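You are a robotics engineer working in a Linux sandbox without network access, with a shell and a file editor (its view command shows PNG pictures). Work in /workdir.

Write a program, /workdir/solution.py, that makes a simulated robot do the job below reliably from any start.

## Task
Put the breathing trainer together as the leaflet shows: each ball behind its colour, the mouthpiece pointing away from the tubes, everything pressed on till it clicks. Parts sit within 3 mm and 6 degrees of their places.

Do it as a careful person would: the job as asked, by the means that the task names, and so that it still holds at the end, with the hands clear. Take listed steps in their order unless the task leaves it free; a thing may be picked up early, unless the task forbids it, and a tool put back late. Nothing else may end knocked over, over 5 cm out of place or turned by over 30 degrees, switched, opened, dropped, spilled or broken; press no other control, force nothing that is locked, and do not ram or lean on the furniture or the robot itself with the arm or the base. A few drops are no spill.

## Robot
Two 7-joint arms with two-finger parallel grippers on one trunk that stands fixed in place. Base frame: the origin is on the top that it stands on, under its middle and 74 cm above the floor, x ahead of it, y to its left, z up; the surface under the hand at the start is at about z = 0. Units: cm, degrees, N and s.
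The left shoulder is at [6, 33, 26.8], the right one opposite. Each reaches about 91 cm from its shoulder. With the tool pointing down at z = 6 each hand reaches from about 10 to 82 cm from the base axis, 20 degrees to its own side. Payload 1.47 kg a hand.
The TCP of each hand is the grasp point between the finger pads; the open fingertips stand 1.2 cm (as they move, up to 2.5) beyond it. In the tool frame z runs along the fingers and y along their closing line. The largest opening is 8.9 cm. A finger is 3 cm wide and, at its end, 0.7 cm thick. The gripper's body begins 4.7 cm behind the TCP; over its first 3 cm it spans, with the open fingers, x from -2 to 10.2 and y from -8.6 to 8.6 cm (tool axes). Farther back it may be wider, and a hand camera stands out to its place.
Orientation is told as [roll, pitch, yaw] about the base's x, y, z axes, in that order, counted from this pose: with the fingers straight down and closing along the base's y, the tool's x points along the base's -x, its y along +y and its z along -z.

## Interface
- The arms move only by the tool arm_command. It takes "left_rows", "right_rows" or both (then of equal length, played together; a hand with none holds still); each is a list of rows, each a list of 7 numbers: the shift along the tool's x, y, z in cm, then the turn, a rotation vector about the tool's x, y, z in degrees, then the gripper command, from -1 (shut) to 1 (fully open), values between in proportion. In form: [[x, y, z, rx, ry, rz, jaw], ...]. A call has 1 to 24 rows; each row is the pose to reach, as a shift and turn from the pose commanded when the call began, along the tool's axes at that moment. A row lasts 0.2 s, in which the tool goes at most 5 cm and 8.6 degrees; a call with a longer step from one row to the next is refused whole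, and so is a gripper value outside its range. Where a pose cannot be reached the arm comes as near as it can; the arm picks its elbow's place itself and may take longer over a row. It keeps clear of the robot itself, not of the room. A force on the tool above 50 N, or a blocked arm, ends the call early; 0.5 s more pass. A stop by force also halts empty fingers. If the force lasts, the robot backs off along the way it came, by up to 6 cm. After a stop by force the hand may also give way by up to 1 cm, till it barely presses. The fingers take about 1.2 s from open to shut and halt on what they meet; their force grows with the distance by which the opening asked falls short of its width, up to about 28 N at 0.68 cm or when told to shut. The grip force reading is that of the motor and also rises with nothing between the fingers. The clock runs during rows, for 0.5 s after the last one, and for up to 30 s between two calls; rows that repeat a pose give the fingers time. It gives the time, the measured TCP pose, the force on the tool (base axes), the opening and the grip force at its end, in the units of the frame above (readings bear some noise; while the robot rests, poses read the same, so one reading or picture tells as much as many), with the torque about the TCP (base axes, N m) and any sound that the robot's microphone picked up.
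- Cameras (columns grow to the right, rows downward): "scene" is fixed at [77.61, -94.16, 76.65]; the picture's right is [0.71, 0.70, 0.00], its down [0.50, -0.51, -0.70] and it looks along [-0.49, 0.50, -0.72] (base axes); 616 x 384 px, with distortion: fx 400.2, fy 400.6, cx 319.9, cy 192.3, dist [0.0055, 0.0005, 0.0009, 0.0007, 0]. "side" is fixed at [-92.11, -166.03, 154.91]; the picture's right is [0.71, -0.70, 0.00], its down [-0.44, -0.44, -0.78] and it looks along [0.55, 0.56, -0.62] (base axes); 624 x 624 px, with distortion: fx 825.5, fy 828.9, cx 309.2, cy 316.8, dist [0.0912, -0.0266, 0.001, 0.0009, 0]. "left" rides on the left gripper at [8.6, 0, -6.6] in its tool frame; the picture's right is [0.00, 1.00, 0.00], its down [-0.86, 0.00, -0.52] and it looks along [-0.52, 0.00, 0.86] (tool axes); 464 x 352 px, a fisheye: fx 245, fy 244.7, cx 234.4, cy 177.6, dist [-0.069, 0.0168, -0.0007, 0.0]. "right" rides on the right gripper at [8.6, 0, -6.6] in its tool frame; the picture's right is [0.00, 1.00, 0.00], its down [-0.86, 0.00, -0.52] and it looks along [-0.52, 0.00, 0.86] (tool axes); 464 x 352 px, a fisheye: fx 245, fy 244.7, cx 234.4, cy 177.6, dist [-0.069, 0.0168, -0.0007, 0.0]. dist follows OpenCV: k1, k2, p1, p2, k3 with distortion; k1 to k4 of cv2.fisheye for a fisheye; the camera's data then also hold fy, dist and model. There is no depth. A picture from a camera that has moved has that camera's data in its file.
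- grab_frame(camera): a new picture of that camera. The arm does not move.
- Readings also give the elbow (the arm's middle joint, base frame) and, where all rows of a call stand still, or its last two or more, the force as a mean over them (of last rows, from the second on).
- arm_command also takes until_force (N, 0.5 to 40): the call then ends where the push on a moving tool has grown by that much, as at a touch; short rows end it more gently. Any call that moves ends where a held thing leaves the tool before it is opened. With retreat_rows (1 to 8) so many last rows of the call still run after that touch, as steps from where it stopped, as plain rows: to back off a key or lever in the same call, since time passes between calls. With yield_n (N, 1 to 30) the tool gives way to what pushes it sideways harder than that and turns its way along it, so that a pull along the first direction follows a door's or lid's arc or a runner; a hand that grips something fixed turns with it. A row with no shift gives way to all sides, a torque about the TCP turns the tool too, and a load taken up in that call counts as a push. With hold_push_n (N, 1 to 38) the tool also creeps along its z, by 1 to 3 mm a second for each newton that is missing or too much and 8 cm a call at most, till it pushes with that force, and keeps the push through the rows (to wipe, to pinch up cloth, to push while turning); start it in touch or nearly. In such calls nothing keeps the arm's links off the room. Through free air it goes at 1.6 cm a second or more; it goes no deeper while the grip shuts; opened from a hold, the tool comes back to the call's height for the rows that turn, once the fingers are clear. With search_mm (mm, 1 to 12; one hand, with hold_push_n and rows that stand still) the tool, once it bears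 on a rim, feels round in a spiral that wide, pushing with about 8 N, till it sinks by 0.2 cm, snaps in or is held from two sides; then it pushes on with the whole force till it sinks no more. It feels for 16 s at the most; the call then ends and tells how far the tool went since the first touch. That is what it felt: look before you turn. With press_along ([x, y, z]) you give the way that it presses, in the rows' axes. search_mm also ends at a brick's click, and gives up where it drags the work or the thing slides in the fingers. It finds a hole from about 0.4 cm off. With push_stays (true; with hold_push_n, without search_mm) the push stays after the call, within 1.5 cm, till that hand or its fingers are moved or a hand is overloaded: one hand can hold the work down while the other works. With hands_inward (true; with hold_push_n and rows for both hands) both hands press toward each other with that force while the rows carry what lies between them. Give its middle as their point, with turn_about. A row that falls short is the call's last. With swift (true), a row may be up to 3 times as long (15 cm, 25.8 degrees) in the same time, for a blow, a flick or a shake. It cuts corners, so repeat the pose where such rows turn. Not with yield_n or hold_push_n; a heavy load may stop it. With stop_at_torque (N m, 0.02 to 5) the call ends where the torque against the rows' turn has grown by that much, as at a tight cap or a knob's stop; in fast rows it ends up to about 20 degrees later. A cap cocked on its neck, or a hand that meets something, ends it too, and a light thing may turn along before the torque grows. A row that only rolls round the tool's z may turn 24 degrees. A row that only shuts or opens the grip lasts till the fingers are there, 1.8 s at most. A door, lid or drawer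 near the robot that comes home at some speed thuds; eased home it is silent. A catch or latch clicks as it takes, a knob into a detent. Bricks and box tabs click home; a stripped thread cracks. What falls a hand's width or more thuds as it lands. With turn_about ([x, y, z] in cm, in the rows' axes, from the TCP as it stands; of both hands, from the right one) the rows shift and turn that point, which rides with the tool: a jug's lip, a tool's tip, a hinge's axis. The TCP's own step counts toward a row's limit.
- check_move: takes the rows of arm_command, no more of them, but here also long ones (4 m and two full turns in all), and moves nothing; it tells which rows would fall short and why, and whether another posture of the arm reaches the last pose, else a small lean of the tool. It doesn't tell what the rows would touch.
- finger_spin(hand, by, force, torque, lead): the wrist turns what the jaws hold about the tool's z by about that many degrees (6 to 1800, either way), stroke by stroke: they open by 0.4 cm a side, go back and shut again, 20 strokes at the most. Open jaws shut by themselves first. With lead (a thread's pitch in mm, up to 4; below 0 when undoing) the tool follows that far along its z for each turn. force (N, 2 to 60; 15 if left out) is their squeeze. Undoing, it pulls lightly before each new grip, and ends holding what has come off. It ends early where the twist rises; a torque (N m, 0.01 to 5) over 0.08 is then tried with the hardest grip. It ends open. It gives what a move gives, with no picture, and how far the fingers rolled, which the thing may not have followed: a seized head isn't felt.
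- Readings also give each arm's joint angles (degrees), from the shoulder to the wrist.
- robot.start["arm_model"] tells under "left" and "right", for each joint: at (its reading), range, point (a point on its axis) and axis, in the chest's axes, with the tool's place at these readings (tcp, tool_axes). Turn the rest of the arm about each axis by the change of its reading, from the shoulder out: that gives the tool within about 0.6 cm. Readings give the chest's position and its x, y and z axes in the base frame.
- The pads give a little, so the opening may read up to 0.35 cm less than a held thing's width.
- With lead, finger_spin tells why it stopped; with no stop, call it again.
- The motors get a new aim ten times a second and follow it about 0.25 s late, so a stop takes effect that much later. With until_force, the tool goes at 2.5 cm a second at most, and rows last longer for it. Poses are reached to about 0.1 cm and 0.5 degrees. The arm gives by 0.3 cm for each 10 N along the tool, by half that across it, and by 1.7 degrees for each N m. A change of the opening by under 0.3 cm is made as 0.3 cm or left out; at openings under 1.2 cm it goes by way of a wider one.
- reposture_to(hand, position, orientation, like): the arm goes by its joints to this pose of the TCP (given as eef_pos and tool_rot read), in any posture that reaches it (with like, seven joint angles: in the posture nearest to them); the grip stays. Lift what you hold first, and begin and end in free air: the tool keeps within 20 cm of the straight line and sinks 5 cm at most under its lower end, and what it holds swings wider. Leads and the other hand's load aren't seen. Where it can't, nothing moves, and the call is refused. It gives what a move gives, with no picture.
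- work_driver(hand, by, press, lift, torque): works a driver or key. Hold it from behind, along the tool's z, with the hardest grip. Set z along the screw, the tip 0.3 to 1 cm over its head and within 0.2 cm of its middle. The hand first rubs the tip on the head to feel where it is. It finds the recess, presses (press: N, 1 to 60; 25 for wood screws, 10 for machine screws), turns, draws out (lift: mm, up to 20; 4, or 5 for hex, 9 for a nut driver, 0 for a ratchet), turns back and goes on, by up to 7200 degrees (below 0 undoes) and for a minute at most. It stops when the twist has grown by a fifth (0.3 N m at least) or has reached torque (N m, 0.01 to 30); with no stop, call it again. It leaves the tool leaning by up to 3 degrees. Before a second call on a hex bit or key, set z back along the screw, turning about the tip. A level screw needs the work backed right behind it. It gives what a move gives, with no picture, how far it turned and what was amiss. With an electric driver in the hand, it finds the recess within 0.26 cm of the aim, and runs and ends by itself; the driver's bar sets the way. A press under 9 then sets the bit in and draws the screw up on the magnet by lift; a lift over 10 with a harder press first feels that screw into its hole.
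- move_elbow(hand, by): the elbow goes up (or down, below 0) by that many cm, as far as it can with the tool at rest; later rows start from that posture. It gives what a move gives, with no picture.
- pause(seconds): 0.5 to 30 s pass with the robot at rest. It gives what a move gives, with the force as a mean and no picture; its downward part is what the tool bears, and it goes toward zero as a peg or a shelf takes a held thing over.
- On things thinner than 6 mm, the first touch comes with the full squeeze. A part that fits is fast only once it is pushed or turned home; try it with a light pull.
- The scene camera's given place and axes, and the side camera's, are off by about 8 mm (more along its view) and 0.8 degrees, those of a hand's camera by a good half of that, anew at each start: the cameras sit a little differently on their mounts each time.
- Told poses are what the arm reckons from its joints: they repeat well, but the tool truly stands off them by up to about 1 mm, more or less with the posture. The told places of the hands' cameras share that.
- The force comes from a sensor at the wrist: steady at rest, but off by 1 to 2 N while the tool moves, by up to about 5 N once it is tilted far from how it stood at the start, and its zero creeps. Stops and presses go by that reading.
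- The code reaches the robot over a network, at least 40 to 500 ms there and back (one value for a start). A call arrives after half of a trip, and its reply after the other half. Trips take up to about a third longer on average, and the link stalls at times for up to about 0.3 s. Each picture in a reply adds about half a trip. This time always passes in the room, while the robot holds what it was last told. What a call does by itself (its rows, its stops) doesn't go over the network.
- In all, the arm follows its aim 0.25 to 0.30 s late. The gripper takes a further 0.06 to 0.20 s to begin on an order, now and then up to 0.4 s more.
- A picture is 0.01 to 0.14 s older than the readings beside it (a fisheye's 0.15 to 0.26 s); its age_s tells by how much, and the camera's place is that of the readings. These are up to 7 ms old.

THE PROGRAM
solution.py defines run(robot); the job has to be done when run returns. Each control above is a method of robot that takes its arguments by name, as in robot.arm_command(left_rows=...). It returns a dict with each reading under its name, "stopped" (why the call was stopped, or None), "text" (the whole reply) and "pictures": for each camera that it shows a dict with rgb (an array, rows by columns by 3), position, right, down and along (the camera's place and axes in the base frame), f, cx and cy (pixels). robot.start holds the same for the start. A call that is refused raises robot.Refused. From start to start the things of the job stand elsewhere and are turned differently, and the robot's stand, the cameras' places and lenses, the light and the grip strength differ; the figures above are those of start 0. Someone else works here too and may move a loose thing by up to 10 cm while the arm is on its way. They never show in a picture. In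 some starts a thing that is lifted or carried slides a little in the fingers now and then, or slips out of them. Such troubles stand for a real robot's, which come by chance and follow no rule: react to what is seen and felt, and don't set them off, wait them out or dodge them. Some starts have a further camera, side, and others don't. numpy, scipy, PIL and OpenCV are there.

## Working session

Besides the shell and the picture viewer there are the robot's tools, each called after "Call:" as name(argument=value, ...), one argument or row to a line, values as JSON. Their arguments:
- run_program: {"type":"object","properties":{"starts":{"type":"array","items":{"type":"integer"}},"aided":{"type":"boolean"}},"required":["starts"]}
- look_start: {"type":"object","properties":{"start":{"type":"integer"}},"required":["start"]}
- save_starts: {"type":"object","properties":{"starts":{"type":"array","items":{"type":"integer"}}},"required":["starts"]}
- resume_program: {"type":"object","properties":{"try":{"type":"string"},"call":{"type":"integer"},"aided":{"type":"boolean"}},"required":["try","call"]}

Start 0 reads:
t: 0.0
left_eef_pos: [46.21, -1.95, 30.85]
left_tool_rot: [-0.1, 0.1, 0.0]
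left_ft_force: [0.0, 0.0, 0.0]
left_torque: [0.0, 0.0, 0.0]
left_finger_gap: 8.89
left_finger_force: 0.1
left_joint angles: [30.8, 10.8, 11.4, 90.7, -2.1, 78.8, -137.6]
left_elbow: [14.51, 26.7, 54.59]
right_eef_pos: [6.82, -73.04, 28.9]
right_tool_rot: [0.0, 0.0, 0.0]
right_ft_force: [0.0, 0.0, 0.0]
right_torque: [0.0, 0.0, 0.0]
right_finger_gap: 8.89
right_finger_force: 0.1
right_joint angles: [-88.1, -15.1, -0.7, 122.5, -0.2, 72.5, 91.4]
right_elbow: [5.8, -30.5, 56.52]
chest position: [-0.02, -0.01, 26.81]
chest axes: [[1.0, -0.0004, 0.0], [0.0004, 1.0, 0.0], [0.0, 0.0, 1.0]]
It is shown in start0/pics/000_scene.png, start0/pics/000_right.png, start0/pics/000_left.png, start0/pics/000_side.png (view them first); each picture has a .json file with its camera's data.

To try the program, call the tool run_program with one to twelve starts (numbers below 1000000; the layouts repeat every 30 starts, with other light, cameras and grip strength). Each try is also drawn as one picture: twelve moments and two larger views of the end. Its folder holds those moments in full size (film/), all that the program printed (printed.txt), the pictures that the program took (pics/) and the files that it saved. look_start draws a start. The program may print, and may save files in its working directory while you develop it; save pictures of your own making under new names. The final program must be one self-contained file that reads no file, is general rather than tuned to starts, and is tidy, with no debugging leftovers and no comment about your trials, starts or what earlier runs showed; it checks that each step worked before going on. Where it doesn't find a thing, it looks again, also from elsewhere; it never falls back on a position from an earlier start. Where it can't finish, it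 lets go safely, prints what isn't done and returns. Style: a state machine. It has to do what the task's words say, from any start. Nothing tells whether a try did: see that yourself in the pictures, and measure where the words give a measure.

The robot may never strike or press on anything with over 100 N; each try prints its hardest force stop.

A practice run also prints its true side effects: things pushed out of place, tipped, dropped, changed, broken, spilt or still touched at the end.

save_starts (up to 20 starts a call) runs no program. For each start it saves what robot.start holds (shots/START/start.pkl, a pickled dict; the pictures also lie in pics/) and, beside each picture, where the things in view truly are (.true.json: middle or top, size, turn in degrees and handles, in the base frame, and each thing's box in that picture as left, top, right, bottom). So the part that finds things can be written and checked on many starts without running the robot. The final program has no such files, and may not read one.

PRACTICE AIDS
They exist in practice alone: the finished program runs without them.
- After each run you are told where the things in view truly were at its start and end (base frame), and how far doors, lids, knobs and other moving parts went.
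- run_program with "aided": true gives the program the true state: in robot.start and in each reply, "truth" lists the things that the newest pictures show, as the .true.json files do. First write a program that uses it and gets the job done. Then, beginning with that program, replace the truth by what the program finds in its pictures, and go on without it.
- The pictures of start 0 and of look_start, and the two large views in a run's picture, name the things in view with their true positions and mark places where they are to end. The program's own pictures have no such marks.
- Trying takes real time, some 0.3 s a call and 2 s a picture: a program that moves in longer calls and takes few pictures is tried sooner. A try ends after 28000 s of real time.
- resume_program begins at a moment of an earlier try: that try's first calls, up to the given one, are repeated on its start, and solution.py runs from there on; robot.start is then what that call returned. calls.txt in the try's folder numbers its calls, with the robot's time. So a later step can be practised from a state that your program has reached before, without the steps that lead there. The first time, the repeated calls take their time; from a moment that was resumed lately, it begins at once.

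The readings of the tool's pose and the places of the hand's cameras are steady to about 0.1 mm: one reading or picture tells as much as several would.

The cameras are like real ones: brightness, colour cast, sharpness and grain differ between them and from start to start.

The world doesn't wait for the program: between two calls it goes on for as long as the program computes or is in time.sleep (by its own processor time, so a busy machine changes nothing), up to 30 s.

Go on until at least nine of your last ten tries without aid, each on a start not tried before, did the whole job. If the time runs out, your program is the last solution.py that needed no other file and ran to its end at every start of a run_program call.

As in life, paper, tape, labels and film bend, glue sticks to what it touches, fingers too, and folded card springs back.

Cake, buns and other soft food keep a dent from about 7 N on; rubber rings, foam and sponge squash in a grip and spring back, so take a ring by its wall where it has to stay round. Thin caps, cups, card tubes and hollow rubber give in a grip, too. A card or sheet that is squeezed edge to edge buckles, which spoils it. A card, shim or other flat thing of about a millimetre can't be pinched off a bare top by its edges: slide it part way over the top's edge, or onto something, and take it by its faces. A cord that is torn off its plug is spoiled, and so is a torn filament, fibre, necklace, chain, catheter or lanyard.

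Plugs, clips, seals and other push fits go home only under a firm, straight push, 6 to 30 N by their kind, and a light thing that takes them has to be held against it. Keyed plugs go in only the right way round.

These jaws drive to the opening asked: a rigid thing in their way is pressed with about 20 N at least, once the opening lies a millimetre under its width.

```bash
cd /workdir; ls -laR . | head -60; for f in start0/pics/*.json; do echo $f; cat $f; echo; done; nproc; python3 -c "import cv2, scipy, numpy; print(cv2.__version__, scipy.__version__, numpy.__version__)"
```

```text
.:
total 16
drwxr-xr-x  4 agent agent 4096 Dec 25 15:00 .
drwxr-xr-x 22 root  root  4096 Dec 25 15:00 ..
drwxr-xr-x  2 agent agent 4096 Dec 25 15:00 pics
drwxr-xr-x  3 agent agent 4096 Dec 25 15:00 start0

./pics:
total 8
drwxr-xr-x 2 agent agent 4096 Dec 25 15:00 .
drwxr-xr-x 4 agent agent 4096 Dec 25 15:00 ..

./start0:
total 12
drwxr-xr-x 3 agent agent 4096 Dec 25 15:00 .
drwxr-xr-x 4 agent agent 4096 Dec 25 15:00 ..
drwxr-xr-x 2 agent agent 4096 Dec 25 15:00 pics

./start0/pics:
total 1328
drwxr-xr-x 2 agent agent   4096 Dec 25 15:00 .
drwxr-xr-x 3 agent agent   4096 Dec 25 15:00 ..
-rw-r--r-- 1 agent agent    265 Jan  1  1970 000_left.json
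-rw-r--r-- 1 agent agent 228984 Jan  1  1970 000_left.png
-rw-r--r-- 1 agent agent    264 Jan  1  1970 000_right.json
-rw-r--r-- 1 agent agent 252771 Jan  1  1970 000_right.png
-rw-r--r-- 1 agent agent    272 Jan  1  1970 000_scene.json
-rw-r--r-- 1 agent agent 337852 Jan  1  1970 000_scene.png
-rw-r--r-- 1 agent agent    276 Jan  1  1970 000_side.json
-rw-r--r-- 1 agent agent 510924 Jan  1  1970 000_side.png
start0/pics/000_left.json
{"position": [37.66, -1.93, 37.52], "right": [-0.0001, 1.0, -0.0018], "down": [0.8569, 0.001, 0.5155], "along": [0.5156, -0.0015, -0.8569], "f": 245.0, "cx": 234.4, "cy": 177.6, "fy": 244.7, "dist": [-0.069, 0.0168, -0.0007, 0.0], "model": "fisheye", "age_s": 0.18}
start0/pics/000_right.json
{"position": [-1.88, -73.15, 35.53], "right": [-0.0003, 1.0, -0.0006], "down": [0.856, 0.0006, 0.517], "along": [0.517, -0.0003, -0.856], "f": 245.0, "cx": 234.4, "cy": 177.6, "fy": 244.7, "dist": [-0.069, 0.0168, -0.0007, 0.0], "model": "fisheye", "age_s": 0.213}
start0/pics/000_scene.json
{"position": [77.61, -94.16, 76.65], "right": [0.7141, 0.7001, 0.0], "down": [0.5028, -0.5129, -0.6958], "along": [-0.4871, 0.4968, -0.7182], "f": 400.2, "cx": 319.9, "cy": 192.3, "fy": 400.6, "dist": [0.0055, 0.0005, 0.0009, 0.0007, 0], "model": "radial", "age_s": 0.041}
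start0/pics/000_side.json
{"position": [-92.11, -166.03, 154.91], "right": [0.7121, -0.7021, 0.0], "down": [-0.4371, -0.4434, -0.7825], "along": [0.5494, 0.5572, -0.6226], "f": 825.5, "cx": 309.2, "cy": 316.8, "fy": 828.9, "dist": [0.0912, -0.0266, 0.001, 0.0009, 0], "model": "radial", "age_s": 0.022}
2
4.12.0 1.16.1 2.3.5
```

View /workdir/start0/pics/000_scene.png

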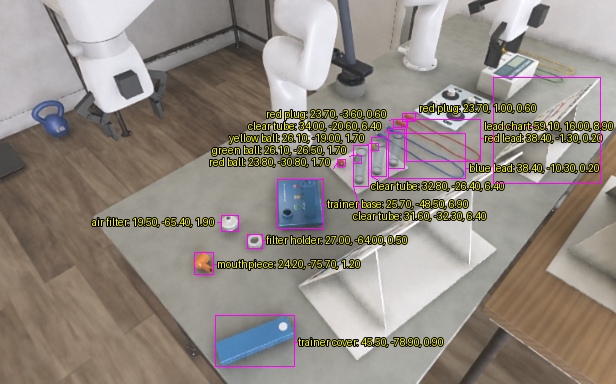

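View /workdir/start0/pics/000_left.png

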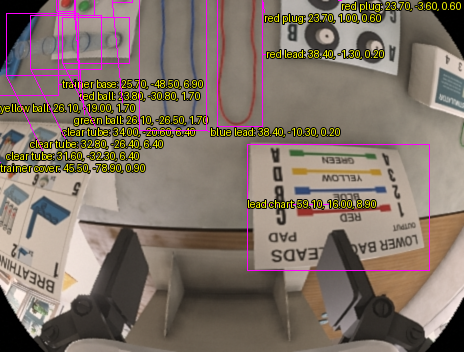

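View /workdir/start0/pics/000_right.png

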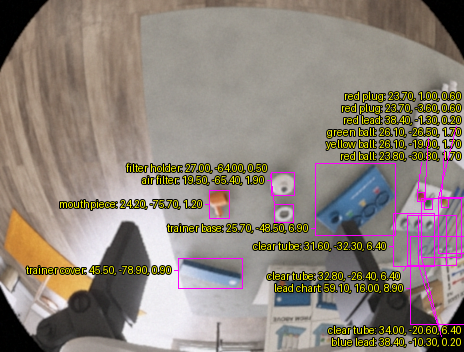

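View /workdir/start0/pics/000_side.png

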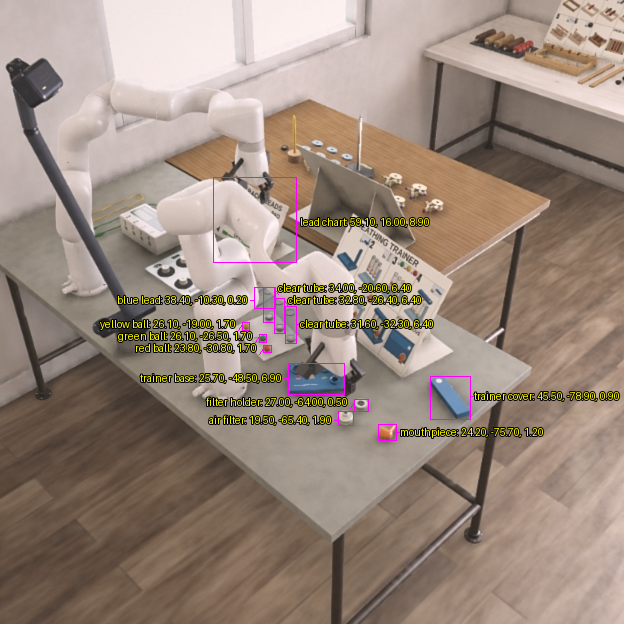

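Call:
save_starts(
  starts=[0,1,2,3,4,5,6,7,8,9,10,11,12,13,14,15,16,17,18,19],
)

```text
shots/0: start.pkl, pics/000_scene.true.json, pics/000_right.true.json, pics/000_left.true.json, pics/000_side.true.json
shots/1: start.pkl, pics/000_scene.true.json, pics/000_right.true.json, pics/000_left.true.json, pics/000_side.true.json
shots/2: start.pkl, pics/000_scene.true.json, pics/000_right.true.json, pics/000_left.true.json, pics/000_side.true.json
shots/3: start.pkl, pics/000_scene.true.json, pics/000_right.true.json, pics/000_left.true.json, pics/000_side.true.json
shots/4: start.pkl, pics/000_scene.true.json, pics/000_right.true.json, pics/000_left.true.json, pics/000_side.true.json
shots/5: start.pkl, pics/000_scene.true.json, pics/000_right.true.json, pics/000_left.true.json, pics/000_side.true.json
shots/6: start.pkl, pics/000_scene.true.json, pics/000_right.true.json, pics/000_left.true.json, pics/000_side.true.json
shots/7: start.pkl, pics/000_scene.true.json, pics/000_right.true.json, pics/000_left.true.json, pics/000_side.true.json
shots/8: start.pkl, pics/000_scene.true.json, pics/000_right.true.json, pics/000_left.true.json, pics/000_side.true.json
shots/9: start.pkl, pics/000_scene.true.json, pics/000_right.true.json, pics/000_left.true.json, pics/000_side.true.json
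shots/10: start.pkl, pics/000_scene.true.json, pics/000_right.true.json, pics/000_left.true.json, pics/000_side.true.json
shots/11: start.pkl, pics/000_scene.true.json, pics/000_right.true.json, pics/000_left.true.json, pics/000_side.true.json
shots/12: start.pkl, pics/000_scene.true.json, pics/000_right.true.json, pics/000_left.true.json, pics/000_side.true.json
shots/13: start.pkl, pics/000_scene.true.json, pics/000_right.true.json, pics/000_left.true.json, pics/000_side.true.json
shots/14: start.pkl, pics/000_scene.true.json, pics/000_right.true.json, pics/000_left.true.json, pics/000_side.true.json
shots/15: start.pkl, pics/000_scene.true.json, pics/000_right.true.json, pics/000_left.true.json, pics/000_side.true.json
shots/16: start.pkl, pics/000_scene.true.json, pics/000_right.true.json, pics/000_left.true.json, pics/000_side.true.json
shots/17: start.pkl, pics/000_scene.true.json, pics/000_right.true.json, pics/000_left.true.json, pics/000_side.true.json
shots/18: start.pkl, pics/000_scene.true.json, pics/000_right.true.json, pics/000_left.true.json, pics/000_side.true.json
shots/19: start.pkl, pics/000_scene.true.json, pics/000_right.true.json, pics/000_left.true.json, pics/000_side.true.json
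```

Call:
look_start(
  start=1,
)

```text
t: 0.0
left_eef_pos: [46.24, -2.1, 35.2]
left_tool_rot: [0.0, 0.0, 0.0]
left_ft_force: [0.0, 0.0, 0.0]
left_torque: [0.0, 0.0, 0.0]
left_finger_gap: 8.88
left_finger_force: 0.0
left_joint angles: [37.3, 11.7, 4.4, 82.2, -0.9, 86.1, -138.3]
left_elbow: [14.6, 25.99, 54.4]
right_eef_pos: [6.82, -73.02, 26.93]
right_tool_rot: [0.0, 0.0, 0.0]
right_ft_force: [0.0, 0.0, 0.0]
right_torque: [0.0, 0.0, 0.0]
right_finger_gap: 8.88
right_finger_force: 0.0
right_joint angles: [-89.5, -14.7, 0.6, 125.4, 0.2, 69.3, 91.1]
right_elbow: [6.01, -30.7, 56.49]
chest position: [-0.01, -0.01, 26.81]
chest axes: [[1.0, 0.0, 0.0], [0.0, 1.0, 0.0], [0.0, 0.0, 1.0]]
pictures: runs/002_start1/pics/000_scene.png, runs/002_start1/pics/000_right.png, runs/002_start1/pics/000_left.png, runs/002_start1/pics/000_side.png
```

Call:
save_starts(
  starts=[20,21,22,23,24,25,26,27,28,29],
)

```text
shots/20: start.pkl, pics/000_scene.true.json, pics/000_right.true.json, pics/000_left.true.json, pics/000_side.true.json
shots/21: start.pkl, pics/000_scene.true.json, pics/000_right.true.json, pics/000_left.true.json, pics/000_side.true.json
shots/22: start.pkl, pics/000_scene.true.json, pics/000_right.true.json, pics/000_left.true.json, pics/000_side.true.json
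shots/23: start.pkl, pics/000_scene.true.json, pics/000_right.true.json, pics/000_left.true.json, pics/000_side.true.json
shots/24: start.pkl, pics/000_scene.true.json, pics/000_right.true.json, pics/000_left.true.json, pics/000_side.true.json
shots/25: start.pkl, pics/000_scene.true.json, pics/000_right.true.json, pics/000_left.true.json, pics/000_side.true.json
shots/26: start.pkl, pics/000_scene.true.json, pics/000_right.true.json, pics/000_left.true.json, pics/000_side.true.json
shots/27: start.pkl, pics/000_scene.true.json, pics/000_right.true.json, pics/000_left.true.json, pics/000_side.true.json
shots/28: start.pkl, pics/000_scene.true.json, pics/000_right.true.json, pics/000_left.true.json, pics/000_side.true.json
shots/29: start.pkl, pics/000_scene.true.json, pics/000_right.true.json, pics/000_left.true.json, pics/000_side.true.json
```

```bash
cd /workdir; ls -R shots/0; python3 -c "
import json
for c in ['scene','right']:
    d=json.load(open('shots/0/pics/000_%s.true.json'%c))
    print(type(d))
    for e in (d if isinstance(d,list) else d.items()): print(e)
import pickle
s=pickle.load(open('shots/0/start.pkl','rb'))
for k,v in s.items():
    if k=='pictures':
        for c,p in v.items(): print(c,{a:(b.shape if a=='rgb' else b) for a,b in p.items()})
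    else: print(k,repr(v))
"
```

```text
shots/0:
pics
start.pkl

shots/0/pics:
000_left.json
000_left.png
000_left.true.json
000_right.json
000_right.png
000_right.true.json
000_scene.json
000_scene.png
000_scene.true.json
000_side.json
000_side.png
000_side.true.json
<class 'dict'>
('time_s', 0.0)
('things', [{'name': 'trainer base', 'centre': [25.7, -48.5, 6.9], 'size': [15.2, 10.8, 13.7], 'yaw': -41.0, 'tilt': 0, 'foot_top_z': [0.0, 13.7], 'box': [277, 179, 323, 228]}, {'name': 'red ball', 'centre': [23.8, -30.8, 1.7], 'size': [2.1, 2.1, 2.1], 'yaw': 169.0, 'tilt': 0, 'foot_top_z': [0.6, 2.7], 'box': [337, 159, 345, 166]}, {'name': 'yellow ball', 'centre': [26.1, -19.0, 1.7], 'size': [2.1, 2.1, 2.1], 'yaw': 169.0, 'tilt': 0, 'foot_top_z': [0.6, 2.7], 'box': [371, 143, 378, 150]}, {'name': 'green ball', 'centre': [26.1, -26.5, 1.7], 'size': [2.1, 2.1, 2.1], 'yaw': -137.0, 'tilt': 0, 'foot_top_z': [0.6, 2.7], 'box': [353, 155, 361, 163]}, {'name': 'clear tube', 'centre': [34.0, -20.6, 6.4], 'size': [2.8, 2.8, 11.5], 'yaw': 169.0, 'tilt': 0, 'foot_top_z': [0.6, 12.1], 'box': [388, 129, 404, 168]}, {'name': 'clear tube', 'centre': [32.8, -26.4, 6.4], 'size': [2.8, 2.8, 11.5], 'yaw': 169.0, 'tilt': 0, 'foot_top_z': [0.6, 12.1], 'box': [371, 137, 386, 176]}, {'name': 'clear tube', 'centre': [31.6, -32.3, 6.4], 'size': [2.8, 2.8, 11.5], 'yaw': 169.0, 'tilt': 0, 'foot_top_z': [0.6, 12.1], 'box': [353, 145, 368, 186]}, {'name': 'trainer cover', 'centre': [45.5, -78.9, 0.9], 'size': [14.2, 4.0, 1.8], 'yaw': 68.0, 'tilt': 0, 'foot_top_z': [0.0, 1.8], 'box': [215, 315, 294, 366]}, {'name': 'air filter', 'centre': [19.5, -65.4, 1.9], 'size': [3.8, 3.8, 3.8], 'yaw': -168.0, 'tilt': 0, 'foot_top_z': [0.0, 3.9], 'box': [221, 215, 238, 231]}, {'name': 'mouthpiece', 'centre': [24.2,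 -75.7, 1.2], 'size': [2.5, 4.6, 3.1], 'yaw': -62.0, 'tilt': 94, 'foot_top_z': [-0.2, 2.6], 'box': [194, 252, 213, 274]}, {'name': 'red lead', 'centre': [38.4, -1.3, 0.2], 'corners': [[26.1, -3.6, 0.6], [49.0, -2.8, 0.2], [49.0, 0.1, 0.2], [26.1, 1.0, 0.6]], 'top_z': 0.6, 'box': [406, 119, 480, 161]}, {'name': 'blue lead', 'centre': [38.4, -10.3, 0.2], 'corners': [[26.1, -12.6, 0.6], [49.3, -12.0, 0.2], [49.4, -9.1, 0.2], [26.1, -8.0, 0.6]], 'top_z': 0.6, 'box': [388, 133, 465, 178]}, {'name': 'lead chart', 'centre': [59.1, 16.0, 8.9], 'size': [30.0, 12.8, 17.9], 'yaw': -90.0, 'tilt': 0, 'foot_top_z': [0.0, 17.9], 'box': [493, 77, 600, 183]}, {'name': 'filter holder', 'centre': [27.0, -64.0, 0.5], 'size': [3.4, 3.4, 1.0], 'yaw': -90.0, 'tilt': 0, 'foot_top_z': [0.0, 1.0], 'box': [247, 234, 262, 248]}, {'name': 'red plug', 'centre': [23.7, -3.6, 0.6], 'size': [1.2, 1.2, 5.2], 'yaw': -90.0, 'tilt': 90, 'foot_top_z': [0.0, 1.2], 'box': [393, 119, 407, 127]}, {'name': 'red plug', 'centre': [23.7, 1.0, 0.6], 'size': [1.2, 1.2, 5.2], 'yaw': -90.0, 'tilt': 90, 'foot_top_z': [0.0, 1.2], 'box': [402, 113, 415, 121]}])
<class 'dict'>
('time_s', 0.0)
('things', [{'name': 'trainer base', 'centre': [25.7, -48.5, 6.9], 'size': [15.2, 10.8, 13.7], 'yaw': -41.0, 'tilt': 0, 'foot_top_z': [0.0, 13.7], 'box': [315, 163, 395, 235]}, {'name': 'red ball', 'centre': [23.8, -30.8, 1.7], 'size': [2.1, 2.1, 2.1], 'yaw': 169.0, 'tilt': 0, 'foot_top_z': [0.6, 2.7], 'box': [417, 192, 425, 201]}, {'name': 'yellow ball', 'centre': [26.1, -19.0, 1.7], 'size': [2.1, 2.1, 2.1], 'yaw': 169.0, 'tilt': 0, 'foot_top_z': [0.6, 2.7], 'box': [441, 198, 448, 207]}, {'name': 'green ball', 'centre': [26.1, -26.5, 1.7], 'size': [2.1, 2.1, 2.1], 'yaw': -137.0, 'tilt': 0, 'foot_top_z': [0.6, 2.7], 'box': [424, 199, 432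, 209]}, {'name': 'clear tube', 'centre': [34.0, -20.6, 6.4], 'size': [2.8, 2.8, 11.5], 'yaw': 169.0, 'tilt': 0, 'foot_top_z': [0.6, 12.1], 'box': [418, 215, 456, 265]}, {'name': 'clear tube', 'centre': [32.8, -26.4, 6.4], 'size': [2.8, 2.8, 11.5], 'yaw': 169.0, 'tilt': 0, 'foot_top_z': [0.6, 12.1], 'box': [407, 215, 446, 265]}, {'name': 'clear tube', 'centre': [31.6, -32.3, 6.4], 'size': [2.8, 2.8, 11.5], 'yaw': 169.0, 'tilt': 0, 'foot_top_z': [0.6, 12.1], 'box': [393, 213, 434, 266]}, {'name': 'trainer cover', 'centre': [45.5, -78.9, 0.9], 'size': [14.2, 4.0, 1.8], 'yaw': 68.0, 'tilt': 0, 'foot_top_z': [0.0, 1.8], 'box': [178, 258, 242, 288]}, {'name': 'air filter', 'centre': [19.5, -65.4, 1.9], 'size': [3.8, 3.8, 3.8], 'yaw': -168.0, 'tilt': 0, 'foot_top_z': [0.0, 3.9], 'box': [271, 172, 294, 195]}, {'name': 'mouthpiece', 'centre': [24.2, -75.7, 1.2], 'size': [2.5, 4.6, 3.1], 'yaw': -62.0, 'tilt': 94, 'foot_top_z': [-0.2, 2.6], 'box': [209, 190, 229, 218]}, {'name': 'red lead', 'centre': [38.4, -1.3, 0.2], 'corners': [[26.1, -3.6, 0.6], [49.0, -2.8, 0.2], [49.0, 0.1, 0.2], [26.1, 1.0, 0.6]], 'top_z': 0.6, 'box': [438, 197, 474, 253]}, {'name': 'blue lead', 'centre': [38.4, -10.3, 0.2], 'corners': [[26.1, -12.6, 0.6], [49.3, -12.0, 0.2], [49.4, -9.1, 0.2], [26.1, -8.0, 0.6]], 'top_z': 0.6, 'box': [421, 198, 461, 257]}, {'name': 'lead chart', 'centre': [59.1, 16.0, 8.9], 'size': [30.0, 12.8, 17.9], 'yaw': -90.0, 'tilt': 0, 'foot_top_z': [0.0, 17.9], 'box': [410, 236, 490, 324]}, {'name': 'filter holder', 'centre': [27.0, -64.0, 0.5], 'size': [3.4, 3.4, 1.0], 'yaw': -90.0, 'tilt': 0, 'foot_top_z': [0.0, 1.0], 'box': [274, 204, 293, 222]}, {'name': 'red plug', 'centre': [23.7, -3.6, 0.6], 'size': [1.2, 1.2, 5.2], 'yaw': -90.0, 'tilt': 90, 'foot_top_z': [0.0, 1.2], 'box':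 [467, 182, 474, 198]}, {'name': 'red plug', 'centre': [23.7, 1.0, 0.6], 'size': [1.2, 1.2, 5.2], 'yaw': -90.0, 'tilt': 90, 'foot_top_z': [0.0, 1.2], 'box': [473, 183, 480, 197]}])
stopped None
text 't: 0.0\nleft_eef_pos: [46.21, -1.95, 30.85]\nleft_tool_rot: [-0.1, 0.1, 0.0]\nleft_ft_force: [0.0, 0.0, 0.0]\nleft_torque: [0.0, 0.0, 0.0]\nleft_finger_gap: 8.89\nleft_finger_force: 0.1\nleft_joint angles: [30.8, 10.8, 11.4, 90.7, -2.1, 78.8, -137.6]\nleft_elbow: [14.51, 26.7, 54.59]\nright_eef_pos: [6.82, -73.04, 28.9]\nright_tool_rot: [0.0, 0.0, 0.0]\nright_ft_force: [0.0, 0.0, 0.0]\nright_torque: [0.0, 0.0, 0.0]\nright_finger_gap: 8.89\nright_finger_force: 0.1\nright_joint angles: [-88.1, -15.1, -0.7, 122.5, -0.2, 72.5, 91.4]\nright_elbow: [5.8, -30.5, 56.52]\nchest position: [-0.02, -0.01, 26.81]\nchest axes: [[1.0, -0.0004, 0.0], [0.0004, 1.0, 0.0], [0.0, 0.0, 1.0]]'
t 0.0
left_eef_pos [46.21, -1.95, 30.85]
left_tool_rot [-0.1, 0.1, 0.0]
left_ft_force [0.0, 0.0, 0.0]
left_torque [0.0, 0.0, 0.0]
left_finger_gap 8.89
left_finger_force 0.1
left_joint angles [30.8, 10.8, 11.4, 90.7, -2.1, 78.8, -137.6]
left_elbow [14.51, 26.7, 54.59]
right_eef_pos [6.82, -73.04, 28.9]
right_tool_rot [0.0, 0.0, 0.0]
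right_ft_force [0.0, 0.0, 0.0]
right_torque [0.0, 0.0, 0.0]
right_finger_gap 8.89
right_finger_force 0.1
right_joint angles [-88.1, -15.1, -0.7, 122.5, -0.2, 72.5, 91.4]
right_elbow [5.8, -30.5, 56.52]
chest position [-0.02, -0.01, 26.81]
chest axes [[1.0, -0.0004, 0.0], [0.0004, 1.0, 0.0], [0.0, 0.0, 1.0]]
scene {'position': array([ 77.61, -94.16,  76.65]), 'right': array([0.7141, 0.7001, 0.    ]), 'down': array([ 0.5028, -0.5129, -0.6958]), 'along': array([-0.4871,  0.4968, -0.7182]), 'f': 400.2, 'cx': 319.9, 'cy': 192.3, 'fy': 400.6, 'dist': array([0.0055, 0.0005, 0.0009, 0.0007, 0.    ]), 'model': 'radial', 'age_s': 0.041, 'rgb': (384, 616, 3)}
right {'position': array([ -1.88, -73.15,  35.53]), 'right': array([-3.e-04,  1.e+00, -6.e-04]), 'down': array([8.56e-01, 6.00e-04, 5.17e-01]), 'along': array([ 5.17e-01, -3.00e-04, -8.56e-01]), 'f': 245.0, 'cx': 234.4, 'cy': 177.6, 'fy': 244.7, 'dist': array([-0.069 ,  0.0168, -0.0007,  0.    ]), 'model': 'fisheye', 'age_s': 0.213, 'rgb': (352, 464, 3)}
left {'position': array([37.66, -1.93, 37.52]), 'right': array([-1.0e-04,  1.0e+00, -1.8e-03]), 'down': array([0.8569, 0.001 , 0.5155]), 'along': array([ 0.5156, -0.0015, -0.8569]), 'f': 245.0, 'cx': 234.4, 'cy': 177.6, 'fy': 244.7, 'dist': array([-0.069 ,  0.0168, -0.0007,  0.    ]), 'model': 'fisheye', 'age_s': 0.18, 'rgb': (352, 464, 3)}
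side {'position': array([ -92.11, -166.03,  154.91]), 'right': array([ 0.7121, -0.7021,  0.    ]), 'down': array([-0.4371, -0.4434, -0.7825]), 'along': array([ 0.5494,  0.5572, -0.6226]), 'f': 825.5, 'cx': 309.2, 'cy': 316.8, 'fy': 828.9, 'dist': array([ 0.0912, -0.0266,  0.001 ,  0.0009,  0.    ]), 'model': 'radial', 'age_s': 0.022, 'rgb': (624, 624, 3)}
arm_model {'left': {'at': [30.83, 10.82, 11.4, 90.65, -2.05, 78.76, -137.6], 'range': [[-175.0, 175.0], [-116.0, 118.0], [-175.0, 175.0], [-3.0, 181.0], [-175.0, 175.0], [-95.0, 178.0], [-175.0, 175.0]], 'point': [[6.0, 33.0, 0.0], [6.0, 33.0, 0.0], [10.72, 30.18, 28.78], [14.53, 26.7, 27.82], [40.63, 3.23, 28.73], [40.63, 3.23, 28.73], [46.23, -1.91, 19.03]], 'axis': [[0.0, 0.0, -1.0], [0.5125, 0.8587, 0.0], [-0.1611, 0.0962, -0.9822], [0.669, 0.7423, -0.0371], [-0.7237, 0.662, 0.1951], [0.6746, 0.7381, -0.0019], [0.0014, 0.0013, 1.0]], 'slides': [False, False, False, False, False, False, False], 'tcp': [46.21, -1.93, 4.05], 'tool_axes': [[-1.0, 0.0004, 0.0014], [0.0004, 1.0, -0.0013], [-0.0014, -0.0013, -1.0]]}, 'right': {'at': [-88.06, -15.06, -0.66, 122.51, -0.19, 72.55, 91.35], 'range': [[-175.0, 175.0], [-116.0, 118.0], [-175.0, 175.0], [-3.0, 181.0], [-175.0, 175.0], [-95.0, 178.0], [-175.0, 175.0]], 'point': [[6.0, -33.0, 0.0], [6.0, -33.0, 0.0], [5.74, -25.39, 28.3], [5.85, -30.46, 29.66], [6.66, -65.45, 26.79], [6.66, -65.45, 26.79], [6.84, -73.05, 17.09]], 'axis': [[0.0, 0.0, 1.0], [0.9994, 0.0339, 0.0], [-0.0088, 0.2597, 0.9656], [0.9997, 0.0228, 0.003], [0.0226, -0.9537, -0.2998], [0.9997, 0.0238, -0.0002], [-0.0002, -0.0001, -1.0]], 'slides': [False, False, False, False, False, False, False], 'tcp': [6.84, -73.05, 2.11], 'tool_axes': [[-1.0, -0.0001, 0.0002], [-0.0001, 1.0, -0.0001], [-0.0002, -0.0001, -1.0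]]}}
```

```bash
cd /workdir; cat > dump.py <<'E'
import json,pickle,sys
names=['trainer base','trainer cover','air filter','filter holder','mouthpiece','red ball','yellow ball','green ball','blue ball','clear tube']
for s in range(30):
    T={}
    st=pickle.load(open(f'shots/{s}/start.pkl','rb'))
    print('==',s,list(st['pictures']),st['left_eef_pos'],st['right_eef_pos'], st['pictures']['scene']['position'], st['chest position'])
    for c in st['pictures']:
        d=json.load(open(f'shots/{s}/pics/000_{c}.true.json'))
        for t in d['things']:
            T[(t['name'],tuple(t['centre']))]=t
    oth=[]
    for k in sorted(T):
        t=T[k]
        if t['name'] in names or 'ball' in t['name']:
            print('   ',t['name'],t['centre'],t.get('size'),t.get('yaw'),t.get('tilt'))
        else: oth.append(t['name'])
    print('   other',oth)
E
python3 dump.py > dump.txt; head -150 dump.txt
```

```text
== 0 ['scene', 'right', 'left', 'side'] [46.21, -1.95, 30.85] [6.82, -73.04, 28.9] [ 77.61 -94.16  76.65] [-0.02, -0.01, 26.81]
    air filter [19.5, -65.4, 1.9] [3.8, 3.8, 3.8] -168.0 0
    clear tube [31.6, -32.3, 6.4] [2.8, 2.8, 11.5] 169.0 0
    clear tube [32.8, -26.4, 6.4] [2.8, 2.8, 11.5] 169.0 0
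    clear tube [34.0, -20.6, 6.4] [2.8, 2.8, 11.5] 169.0 0
    filter holder [27.0, -64.0, 0.5] [3.4, 3.4, 1.0] -90.0 0
    green ball [26.1, -26.5, 1.7] [2.1, 2.1, 2.1] -137.0 0
    mouthpiece [24.2, -75.7, 1.2] [2.5, 4.6, 3.1] -62.0 94
    red ball [23.8, -30.8, 1.7] [2.1, 2.1, 2.1] 169.0 0
    trainer base [25.7, -48.5, 6.9] [15.2, 10.8, 13.7] -41.0 0
    trainer cover [45.5, -78.9, 0.9] [14.2, 4.0, 1.8] 68.0 0
    yellow ball [26.1, -19.0, 1.7] [2.1, 2.1, 2.1] 169.0 0
   other ['blue lead', 'lead chart', 'red lead', 'red plug', 'red plug']
== 1 ['scene', 'right', 'left', 'side'] [46.24, -2.1, 35.2] [6.82, -73.02, 26.93] [ 70.36 -54.27  93.65] [-0.01, -0.01, 26.81]
    air filter [19.8, -63.8, 1.9] [3.8, 3.8, 3.8] 168.0 0
    clear tube [33.8, -34.5, 6.4] [2.8, 2.8, 11.5] 151.0 0
    clear tube [36.7, -29.3, 6.4] [2.8, 2.8, 11.5] 151.0 0
    clear tube [39.6, -24.0, 6.4] [2.8, 2.8, 11.5] 151.0 0
    filter holder [27.0, -64.0, 0.5] [3.4, 3.4, 1.0] -90.0 0
    green ball [29.7, -25.4, 1.7] [2.1, 2.1, 2.1] 151.0 0
    mouthpiece [33.2, -72.8, 1.6] [2.5, 4.6, 3.1] -99.0 0
    red ball [26.8, -30.6, 1.7] [2.1, 2.1, 2.1] 151.0 0
    trainer base [15.2, -50.3, 6.9] [15.2, 10.8, 13.7] -56.0 0
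    trainer cover [33.4, -53.0, 0.9] [14.2, 4.0, 1.8] 72.0 0
    yellow ball [32.6, -20.1, 1.7] [2.1, 2.1, 2.1] 151.0 0
   other ['blue lead', 'lead chart', 'red lead', 'red plug', 'red plug']
== 2 ['scene', 'right', 'left', 'side'] [40.33, 22.72, 29.16] [38.69, -6.12, 32.92] [-25.37  41.11  73.88] [-0.0, 0.0, 26.82]
    air filter [2.2, -15.9, 1.9] [3.8, 3.8, 3.8] 179.0 0
    clear tube [22.6, 21.9, 6.4] [2.8, 2.8, 11.5] -149.0 0
    clear tube [25.7, 16.7, 6.4] [2.8, 2.8, 11.5] -149.0 0
    clear tube [28.8, 11.6, 6.4] [2.8, 2.8, 11.5] -149.0 0
    green ball [18.8, 12.6, 1.7] [2.1, 2.1, 2.1] -149.0 0
    mouthpiece [16.4, -20.8, 1.2] [2.5, 4.6, 3.1] 8.0 94
    red ball [21.9, 7.5, 1.7] [2.1, 2.1, 2.1] -149.0 0
    trainer base [16.8, -8.2, 6.9] [15.2, 10.8, 13.7] 12.0 0
    trainer cover [28.5, -25.0, 0.9] [14.2, 4.0, 1.8] 89.0 0
    yellow ball [15.7, 17.8, 1.7] [2.1, 2.1, 2.1] -149.0 0
   other ['blue lead', 'blue plug', 'blue plug', 'leaflet', 'peg drainer', 'red lead']
== 3 ['scene', 'right', 'left', 'side'] [38.77, -5.42, 31.61] [37.45, -41.44, 30.72] [-32.57 -92.8   62.65] [-0.01, -0.01, 26.82]
    air filter [38.7, -47.1, 1.9] [3.8, 3.8, 3.8] -98.0 0
    clear tube [36.9, -32.3, 6.4] [2.8, 2.8, 11.5] 176.0 0
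    clear tube [37.3, -26.4, 6.4] [2.8, 2.8, 11.5] 176.0 0
    clear tube [37.7, -20.4, 6.4] [2.8, 2.8, 11.5] 176.0 0
    green ball [30.5, -27.9, 1.7] [2.1, 2.1, 2.1] 69.0 0
    mouthpiece [20.6, -76.2, 1.6] [2.5, 4.6, 3.1] -82.0 0
    red ball [28.9, -31.8, 1.7] [2.1, 2.1, 2.1] 176.0 0
    trainer base [22.2, -49.2, 6.9] [15.2, 10.8, 13.7] -36.0 0
    trainer cover [39.6, -76.0, 0.9] [14.2, 4.0, 1.8] -180.0 0
    yellow ball [29.7, -19.8, 1.7] [2.1, 2.1, 2.1] 176.0 0
   other ['blue lead', 'blue plug', 'leaflet', 'peg drainer', 'red lead', 'red plug']
== 4 ['scene', 'right', 'left', 'side'] [45.77, -6.69, 23.13] [6.8, -73.03, 26.94] [38.83  8.91 88.22] [0.01, -0.0, 26.8]
    air filter [36.9, -61.6, 1.9] [3.8, 3.8, 3.8] 159.0 0
    clear tube [25.0, -18.8, 6.4] [2.8, 2.8, 11.5] -180.0 0
    clear tube [25.1, -30.8, 6.4] [2.8, 2.8, 11.5] -180.0 0
    clear tube [25.1, -24.8, 6.4] [2.8, 2.8, 11.5] -180.0 0
    green ball [17.1, -24.8, 1.7] [2.1, 2.1, 2.1] -180.0 0
    mouthpiece [14.1, -71.0, 1.6] [2.5, 4.6, 3.1] -95.0 0
    red ball [17.1, -30.8, 1.7] [2.1, 2.1, 2.1] -180.0 0
    trainer base [22.8, -51.1, 6.9] [15.2, 10.8, 13.7] 17.0 0
    trainer cover [43.9, -75.1, 0.9] [14.2, 4.0, 1.8] 154.0 0
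    yellow ball [15.2, -17.6, 1.7] [2.1, 2.1, 2.1] -167.0 0
   other ['blue lead', 'blue plug', 'blue plug', 'lead chart', 'red lead', 'red plug']
== 5 ['scene', 'right', 'left', 'side'] [38.17, 8.88, 33.12] [43.01, -29.75, 25.37] [-17.93  24.95  86.76] [0.0, 0.01, 26.83]
    air filter [28.9, -28.1, 1.9] [3.8, 3.8, 3.8] -111.0 0
    clear tube [19.1, 1.7, 6.4] [2.8, 2.8, 11.5] 175.0 0
    clear tube [19.7, 7.7, 6.4] [2.8, 2.8, 11.5] 175.0 0
    clear tube [20.2, 13.7, 6.4] [2.8, 2.8, 11.5] 175.0 0
    filter holder [22.0, -29.0, 0.5] [3.4, 3.4, 1.0] -90.0 0
    green ball [11.7, 8.4, 1.7] [2.1, 2.1, 2.1] 175.0 0
    mouthpiece [11.9, -41.1, 1.2] [2.5, 4.6, 3.1] 112.0 94
    red ball [11.2, 2.4, 1.7] [2.1, 2.1, 2.1] 175.0 0
    trainer base [16.9, -15.5, 6.9] [15.2, 10.8, 13.7] 76.0 0
    trainer cover [38.4, -10.9, 0.9] [14.2, 4.0, 1.8] 78.0 0
    yellow ball [12.2, 14.4, 1.7] [2.1, 2.1, 2.1] 175.0 0
   other ['blue lead', 'blue plug', 'leaflet', 'peg drainer', 'red lead']
== 6 ['scene', 'right', 'left', 'side'] [46.16, -2.6, 32.08] [6.83, -73.07, 31.96] [  21.14 -112.94   70.64] [-0.03, 0.01, 26.81]
    air filter [17.1, -48.3, 1.9] [3.8, 3.8, 3.8] -22.0 0
    clear tube [23.8, -33.6, 6.4] [2.8, 2.8, 11.5] 150.0 0
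    clear tube [26.8, -28.4, 6.4] [2.8, 2.8, 11.5] 150.0 0
    clear tube [29.8, -23.2, 6.4] [2.8, 2.8, 11.5] 150.0 0
    filter holder [27.0, -64.0, 0.5] [3.4, 3.4, 1.0] -90.0 0
    green ball [19.8, -24.4, 1.7] [2.1, 2.1, 2.1] 150.0 0
    mouthpiece [27.1, -71.9, 1.6] [2.5, 4.6, 3.1] -72.0 0
    red ball [16.9, -29.6, 1.7] [2.1, 2.1, 2.1] 150.0 0
    trainer base [30.3, -47.3, 6.9] [15.2, 10.8, 13.7] 95.0 0
    trainer cover [44.8, -69.3, 0.9] [14.2, 4.0, 1.8] -88.0 0
    yellow ball [22.8, -19.2, 1.7] [2.1, 2.1, 2.1] 150.0 0
   other ['blue lead', 'lead chart', 'red lead', 'red plug', 'red plug']
== 7 ['scene', 'right', 'left', 'side'] [40.88, 21.61, 31.75] [38.74, -5.77, 29.06] [-18.91  40.33  74.48] [-0.02, -0.01, 26.81]
    air filter [11.5, -7.5, 1.9] [3.8, 3.8, 3.8] -80.0 0
    clear tube [31.0, 6.0, 6.4] [2.8, 2.8, 11.5] 180.0 0
    clear tube [31.0, 12.0, 6.4] [2.8, 2.8, 11.5] 180.0 0
    clear tube [31.0, 18.0, 6.4] [2.8, 2.8, 11.5] 180.0 0
    filter holder [27.0, -24.0, 0.5] [3.4, 3.4, 1.0] -90.0 0
    green ball [23.0, 12.0, 1.7] [2.1, 2.1, 2.1] 180.0 0
    mouthpiece [21.4, -16.3, 1.2] [2.5, 4.6, 3.1] 101.0 94
    red ball [23.0, 6.0, 1.7] [2.1, 2.1, 2.1] 180.0 0
    trainer base [30.0, -4.5, 6.9] [15.2, 10.8, 13.7] 179.0 0
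    trainer cover [38.2, -24.1, 0.9] [14.2, 4.0, 1.8] -104.0 0
    yellow ball [23.0, 18.0, 1.7] [2.1, 2.1, 2.1] 180.0 0
   other ['blue lead', 'blue plug', 'leaflet', 'peg drainer', 'red lead']
== 8 ['scene', 'right', 'left', 'side'] [45.46, -8.74, 28.05] [6.77, -73.03, 35.34] [ 95.11 -42.56 113.88] [-0.01, -0.01, 26.8]
    air filter [17.5, -65.2, 1.9] [3.8, 3.8, 3.8] -111.0 0
    clear tube [34.8, -28.1, 6.4] [2.8, 2.8, 11.5] 171.0 0
    clear tube [35.8, -22.2, 6.4] [2.8, 2.8, 11.5] 171.0 0
    clear tube [36.7, -16.3, 6.4] [2.8, 2.8, 11.5] 171.0 0
    green ball [27.9, -20.9, 1.7] [2.1, 2.1, 2.1] 171.0 0
    mouthpiece [24.5, -70.4, 1.2] [2.5, 4.6, 3.1] -117.0 94
    red ball [26.9, -26.8, 1.7] [2.1, 2.1, 2.1] 171.0 0
    trainer base [23.1, -46.0, 6.9] [15.2, 10.8, 13.7] -63.0 0
    trainer cover [38.7, -56.2, 0.9] [14.2, 4.0, 1.8] -81.0 0
    yellow ball [28.8, -15.0, 1.7] [2.1, 2.1, 2.1] 171.0 0
   other ['blue lead', 'blue plug', 'blue plug', 'peg drainer', 'red lead', 'red plug']
== 9 ['scene', 'right', 'left', 'side'] [45.71, -7.26, 23.09] [18.63, -71.01, 29.22] [ 80.01 -60.93  74.07] [0.0, 0.02, 26.79]
    air filter [33.0, -28.7, 1.9] [3.8, 3.8, 3.8] 46.0 0
    clear tube [19.7, -3.8, 6.4] [2.8, 2.8, 11.5] -159.0 0
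    clear tube [21.8, -9.4, 6.4] [2.8, 2.8, 11.5] -159.0 0
    clear tube [24.0, -15.1, 6.4] [2.8, 2.8, 11.5] -159.0 0
    filter holder [22.0, -49.0, 0.5] [3.4, 3.4, 1.0] -90.0 0
    green ball [14.7, -15.4, 1.7] [2.1, 2.1, 2.1] -11.0 70
    mouthpiece [20.1, -60.1, 1.6] [2.5, 4.6, 3.1] -52.0 0
    red ball [16.5, -17.9, 1.7] [2.1, 2.1, 2.1] -159.0 0
    trainer base [22.6, -32.0, 6.9] [15.2, 10.8, 13.7] 85.0 0
    trainer cover [36.3, -60.6, 0.9] [14.2, 4.0, 1.8] -17.0 0
    yellow ball [12.2, -6.7, 1.7] [2.1, 2.1, 2.1] -159.0 0
   other ['blue lead', 'blue plug', 'leaflet', 'peg drainer', 'red lead']
== 10 ['scene', 'right', 'left', 'side'] [39.05, -3.12, 28.84] [6.83, -73.05, 28.76] [ 8.43 10.97 86.38] [0.0, -0.01, 26.8]
    air filter [21.7, -43.4, 1.9] [3.8, 3.8, 3.8] -31.0 0
    clear tube [25.8, -15.4, 6.4] [2.8, 2.8, 11.5] -175.0 0
    clear tube [26.2, -21.4, 6.4] [2.8, 2.8, 11.5] -175.0 0
    clear tube [26.7, -27.4, 6.4] [2.8, 2.8, 11.5] -175.0 0
    green ball [18.3, -22.0, 1.7] [2.1, 2.1, 2.1] -175.0 0
    mouthpiece [27.3, -65.8, 1.6] [2.5, 4.6, 3.1] -77.0 0
    red ball [18.7, -28.0, 1.7] [2.1, 2.1, 2.1] -175.0 0
    trainer base [36.4, -42.7, 6.9] [15.2, 10.8, 13.7] 14.0 0
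    trainer cover [35.8, -64.9, 0.9] [14.2, 4.0, 1.8] -112.0 0
    yellow ball [17.8, -16.0, 1.7] [2.1, 2.1, 2.1] -175.0 0
   other ['blue lead', 'blue plug', 'blue plug', 'red lead', 'red plug', 'red plug']
== 11 ['scene', 'right', 'left', 'side'] [38.83, -4.84, 29.76] [6.8, -73.04, 34.16] [ 89.66 -77.64  62.43] [-0.0, 0.01, 26.79]
    air filter [12.1, -54.1, 1.9] [3.8, 3.8, 3.8] 40.0 0
    clear tube [24.9, -20.6, 6.4] [2.8, 2.8, 11.5] -172.0 0
    clear tube [25.7, -26.6, 6.4] [2.8, 2.8, 11.5] -172.0 0
    clear tube [26.5, -32.5, 6.4] [2.8, 2.8, 11.5] -172.0 0
    green ball [17.8, -27.6, 1.7] [2.1, 2.1, 2.1] -172.0 0
    mouthpiece [26.3, -72.4, 1.2] [2.5, 4.6, 3.1] 36.0 94
    red ball [18.6, -33.6, 1.7] [2.1, 2.1, 2.1] -172.0 0
    trainer base [26.7, -46.2, 6.9] [15.2, 10.8, 13.7] -6.0 0
    trainer cover [40.5, -73.6, 0.9] [14.2, 4.0, 1.8] 104.0 0
    yellow ball [17.0, -21.7, 1.7] [2.1, 2.1, 2.1] -172.0 0
   other ['blue lead', 'blue plug', 'blue plug', 'red lead', 'red plug', 'red plug']
```

```bash
cd /workdir; python3 -c "
from PIL import Image
for k in range(3):
    W=Image.new('RGB',(616*3,384*4))
    for i in range(10):
        im=Image.open(f'shots/{k*10+i}/pics/000_scene.png'); W.paste(im,((i%3)*616,(i//3)*384))
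    W.save(f'pics/scenes{k}.png')
"
```

```text
(no output)
```

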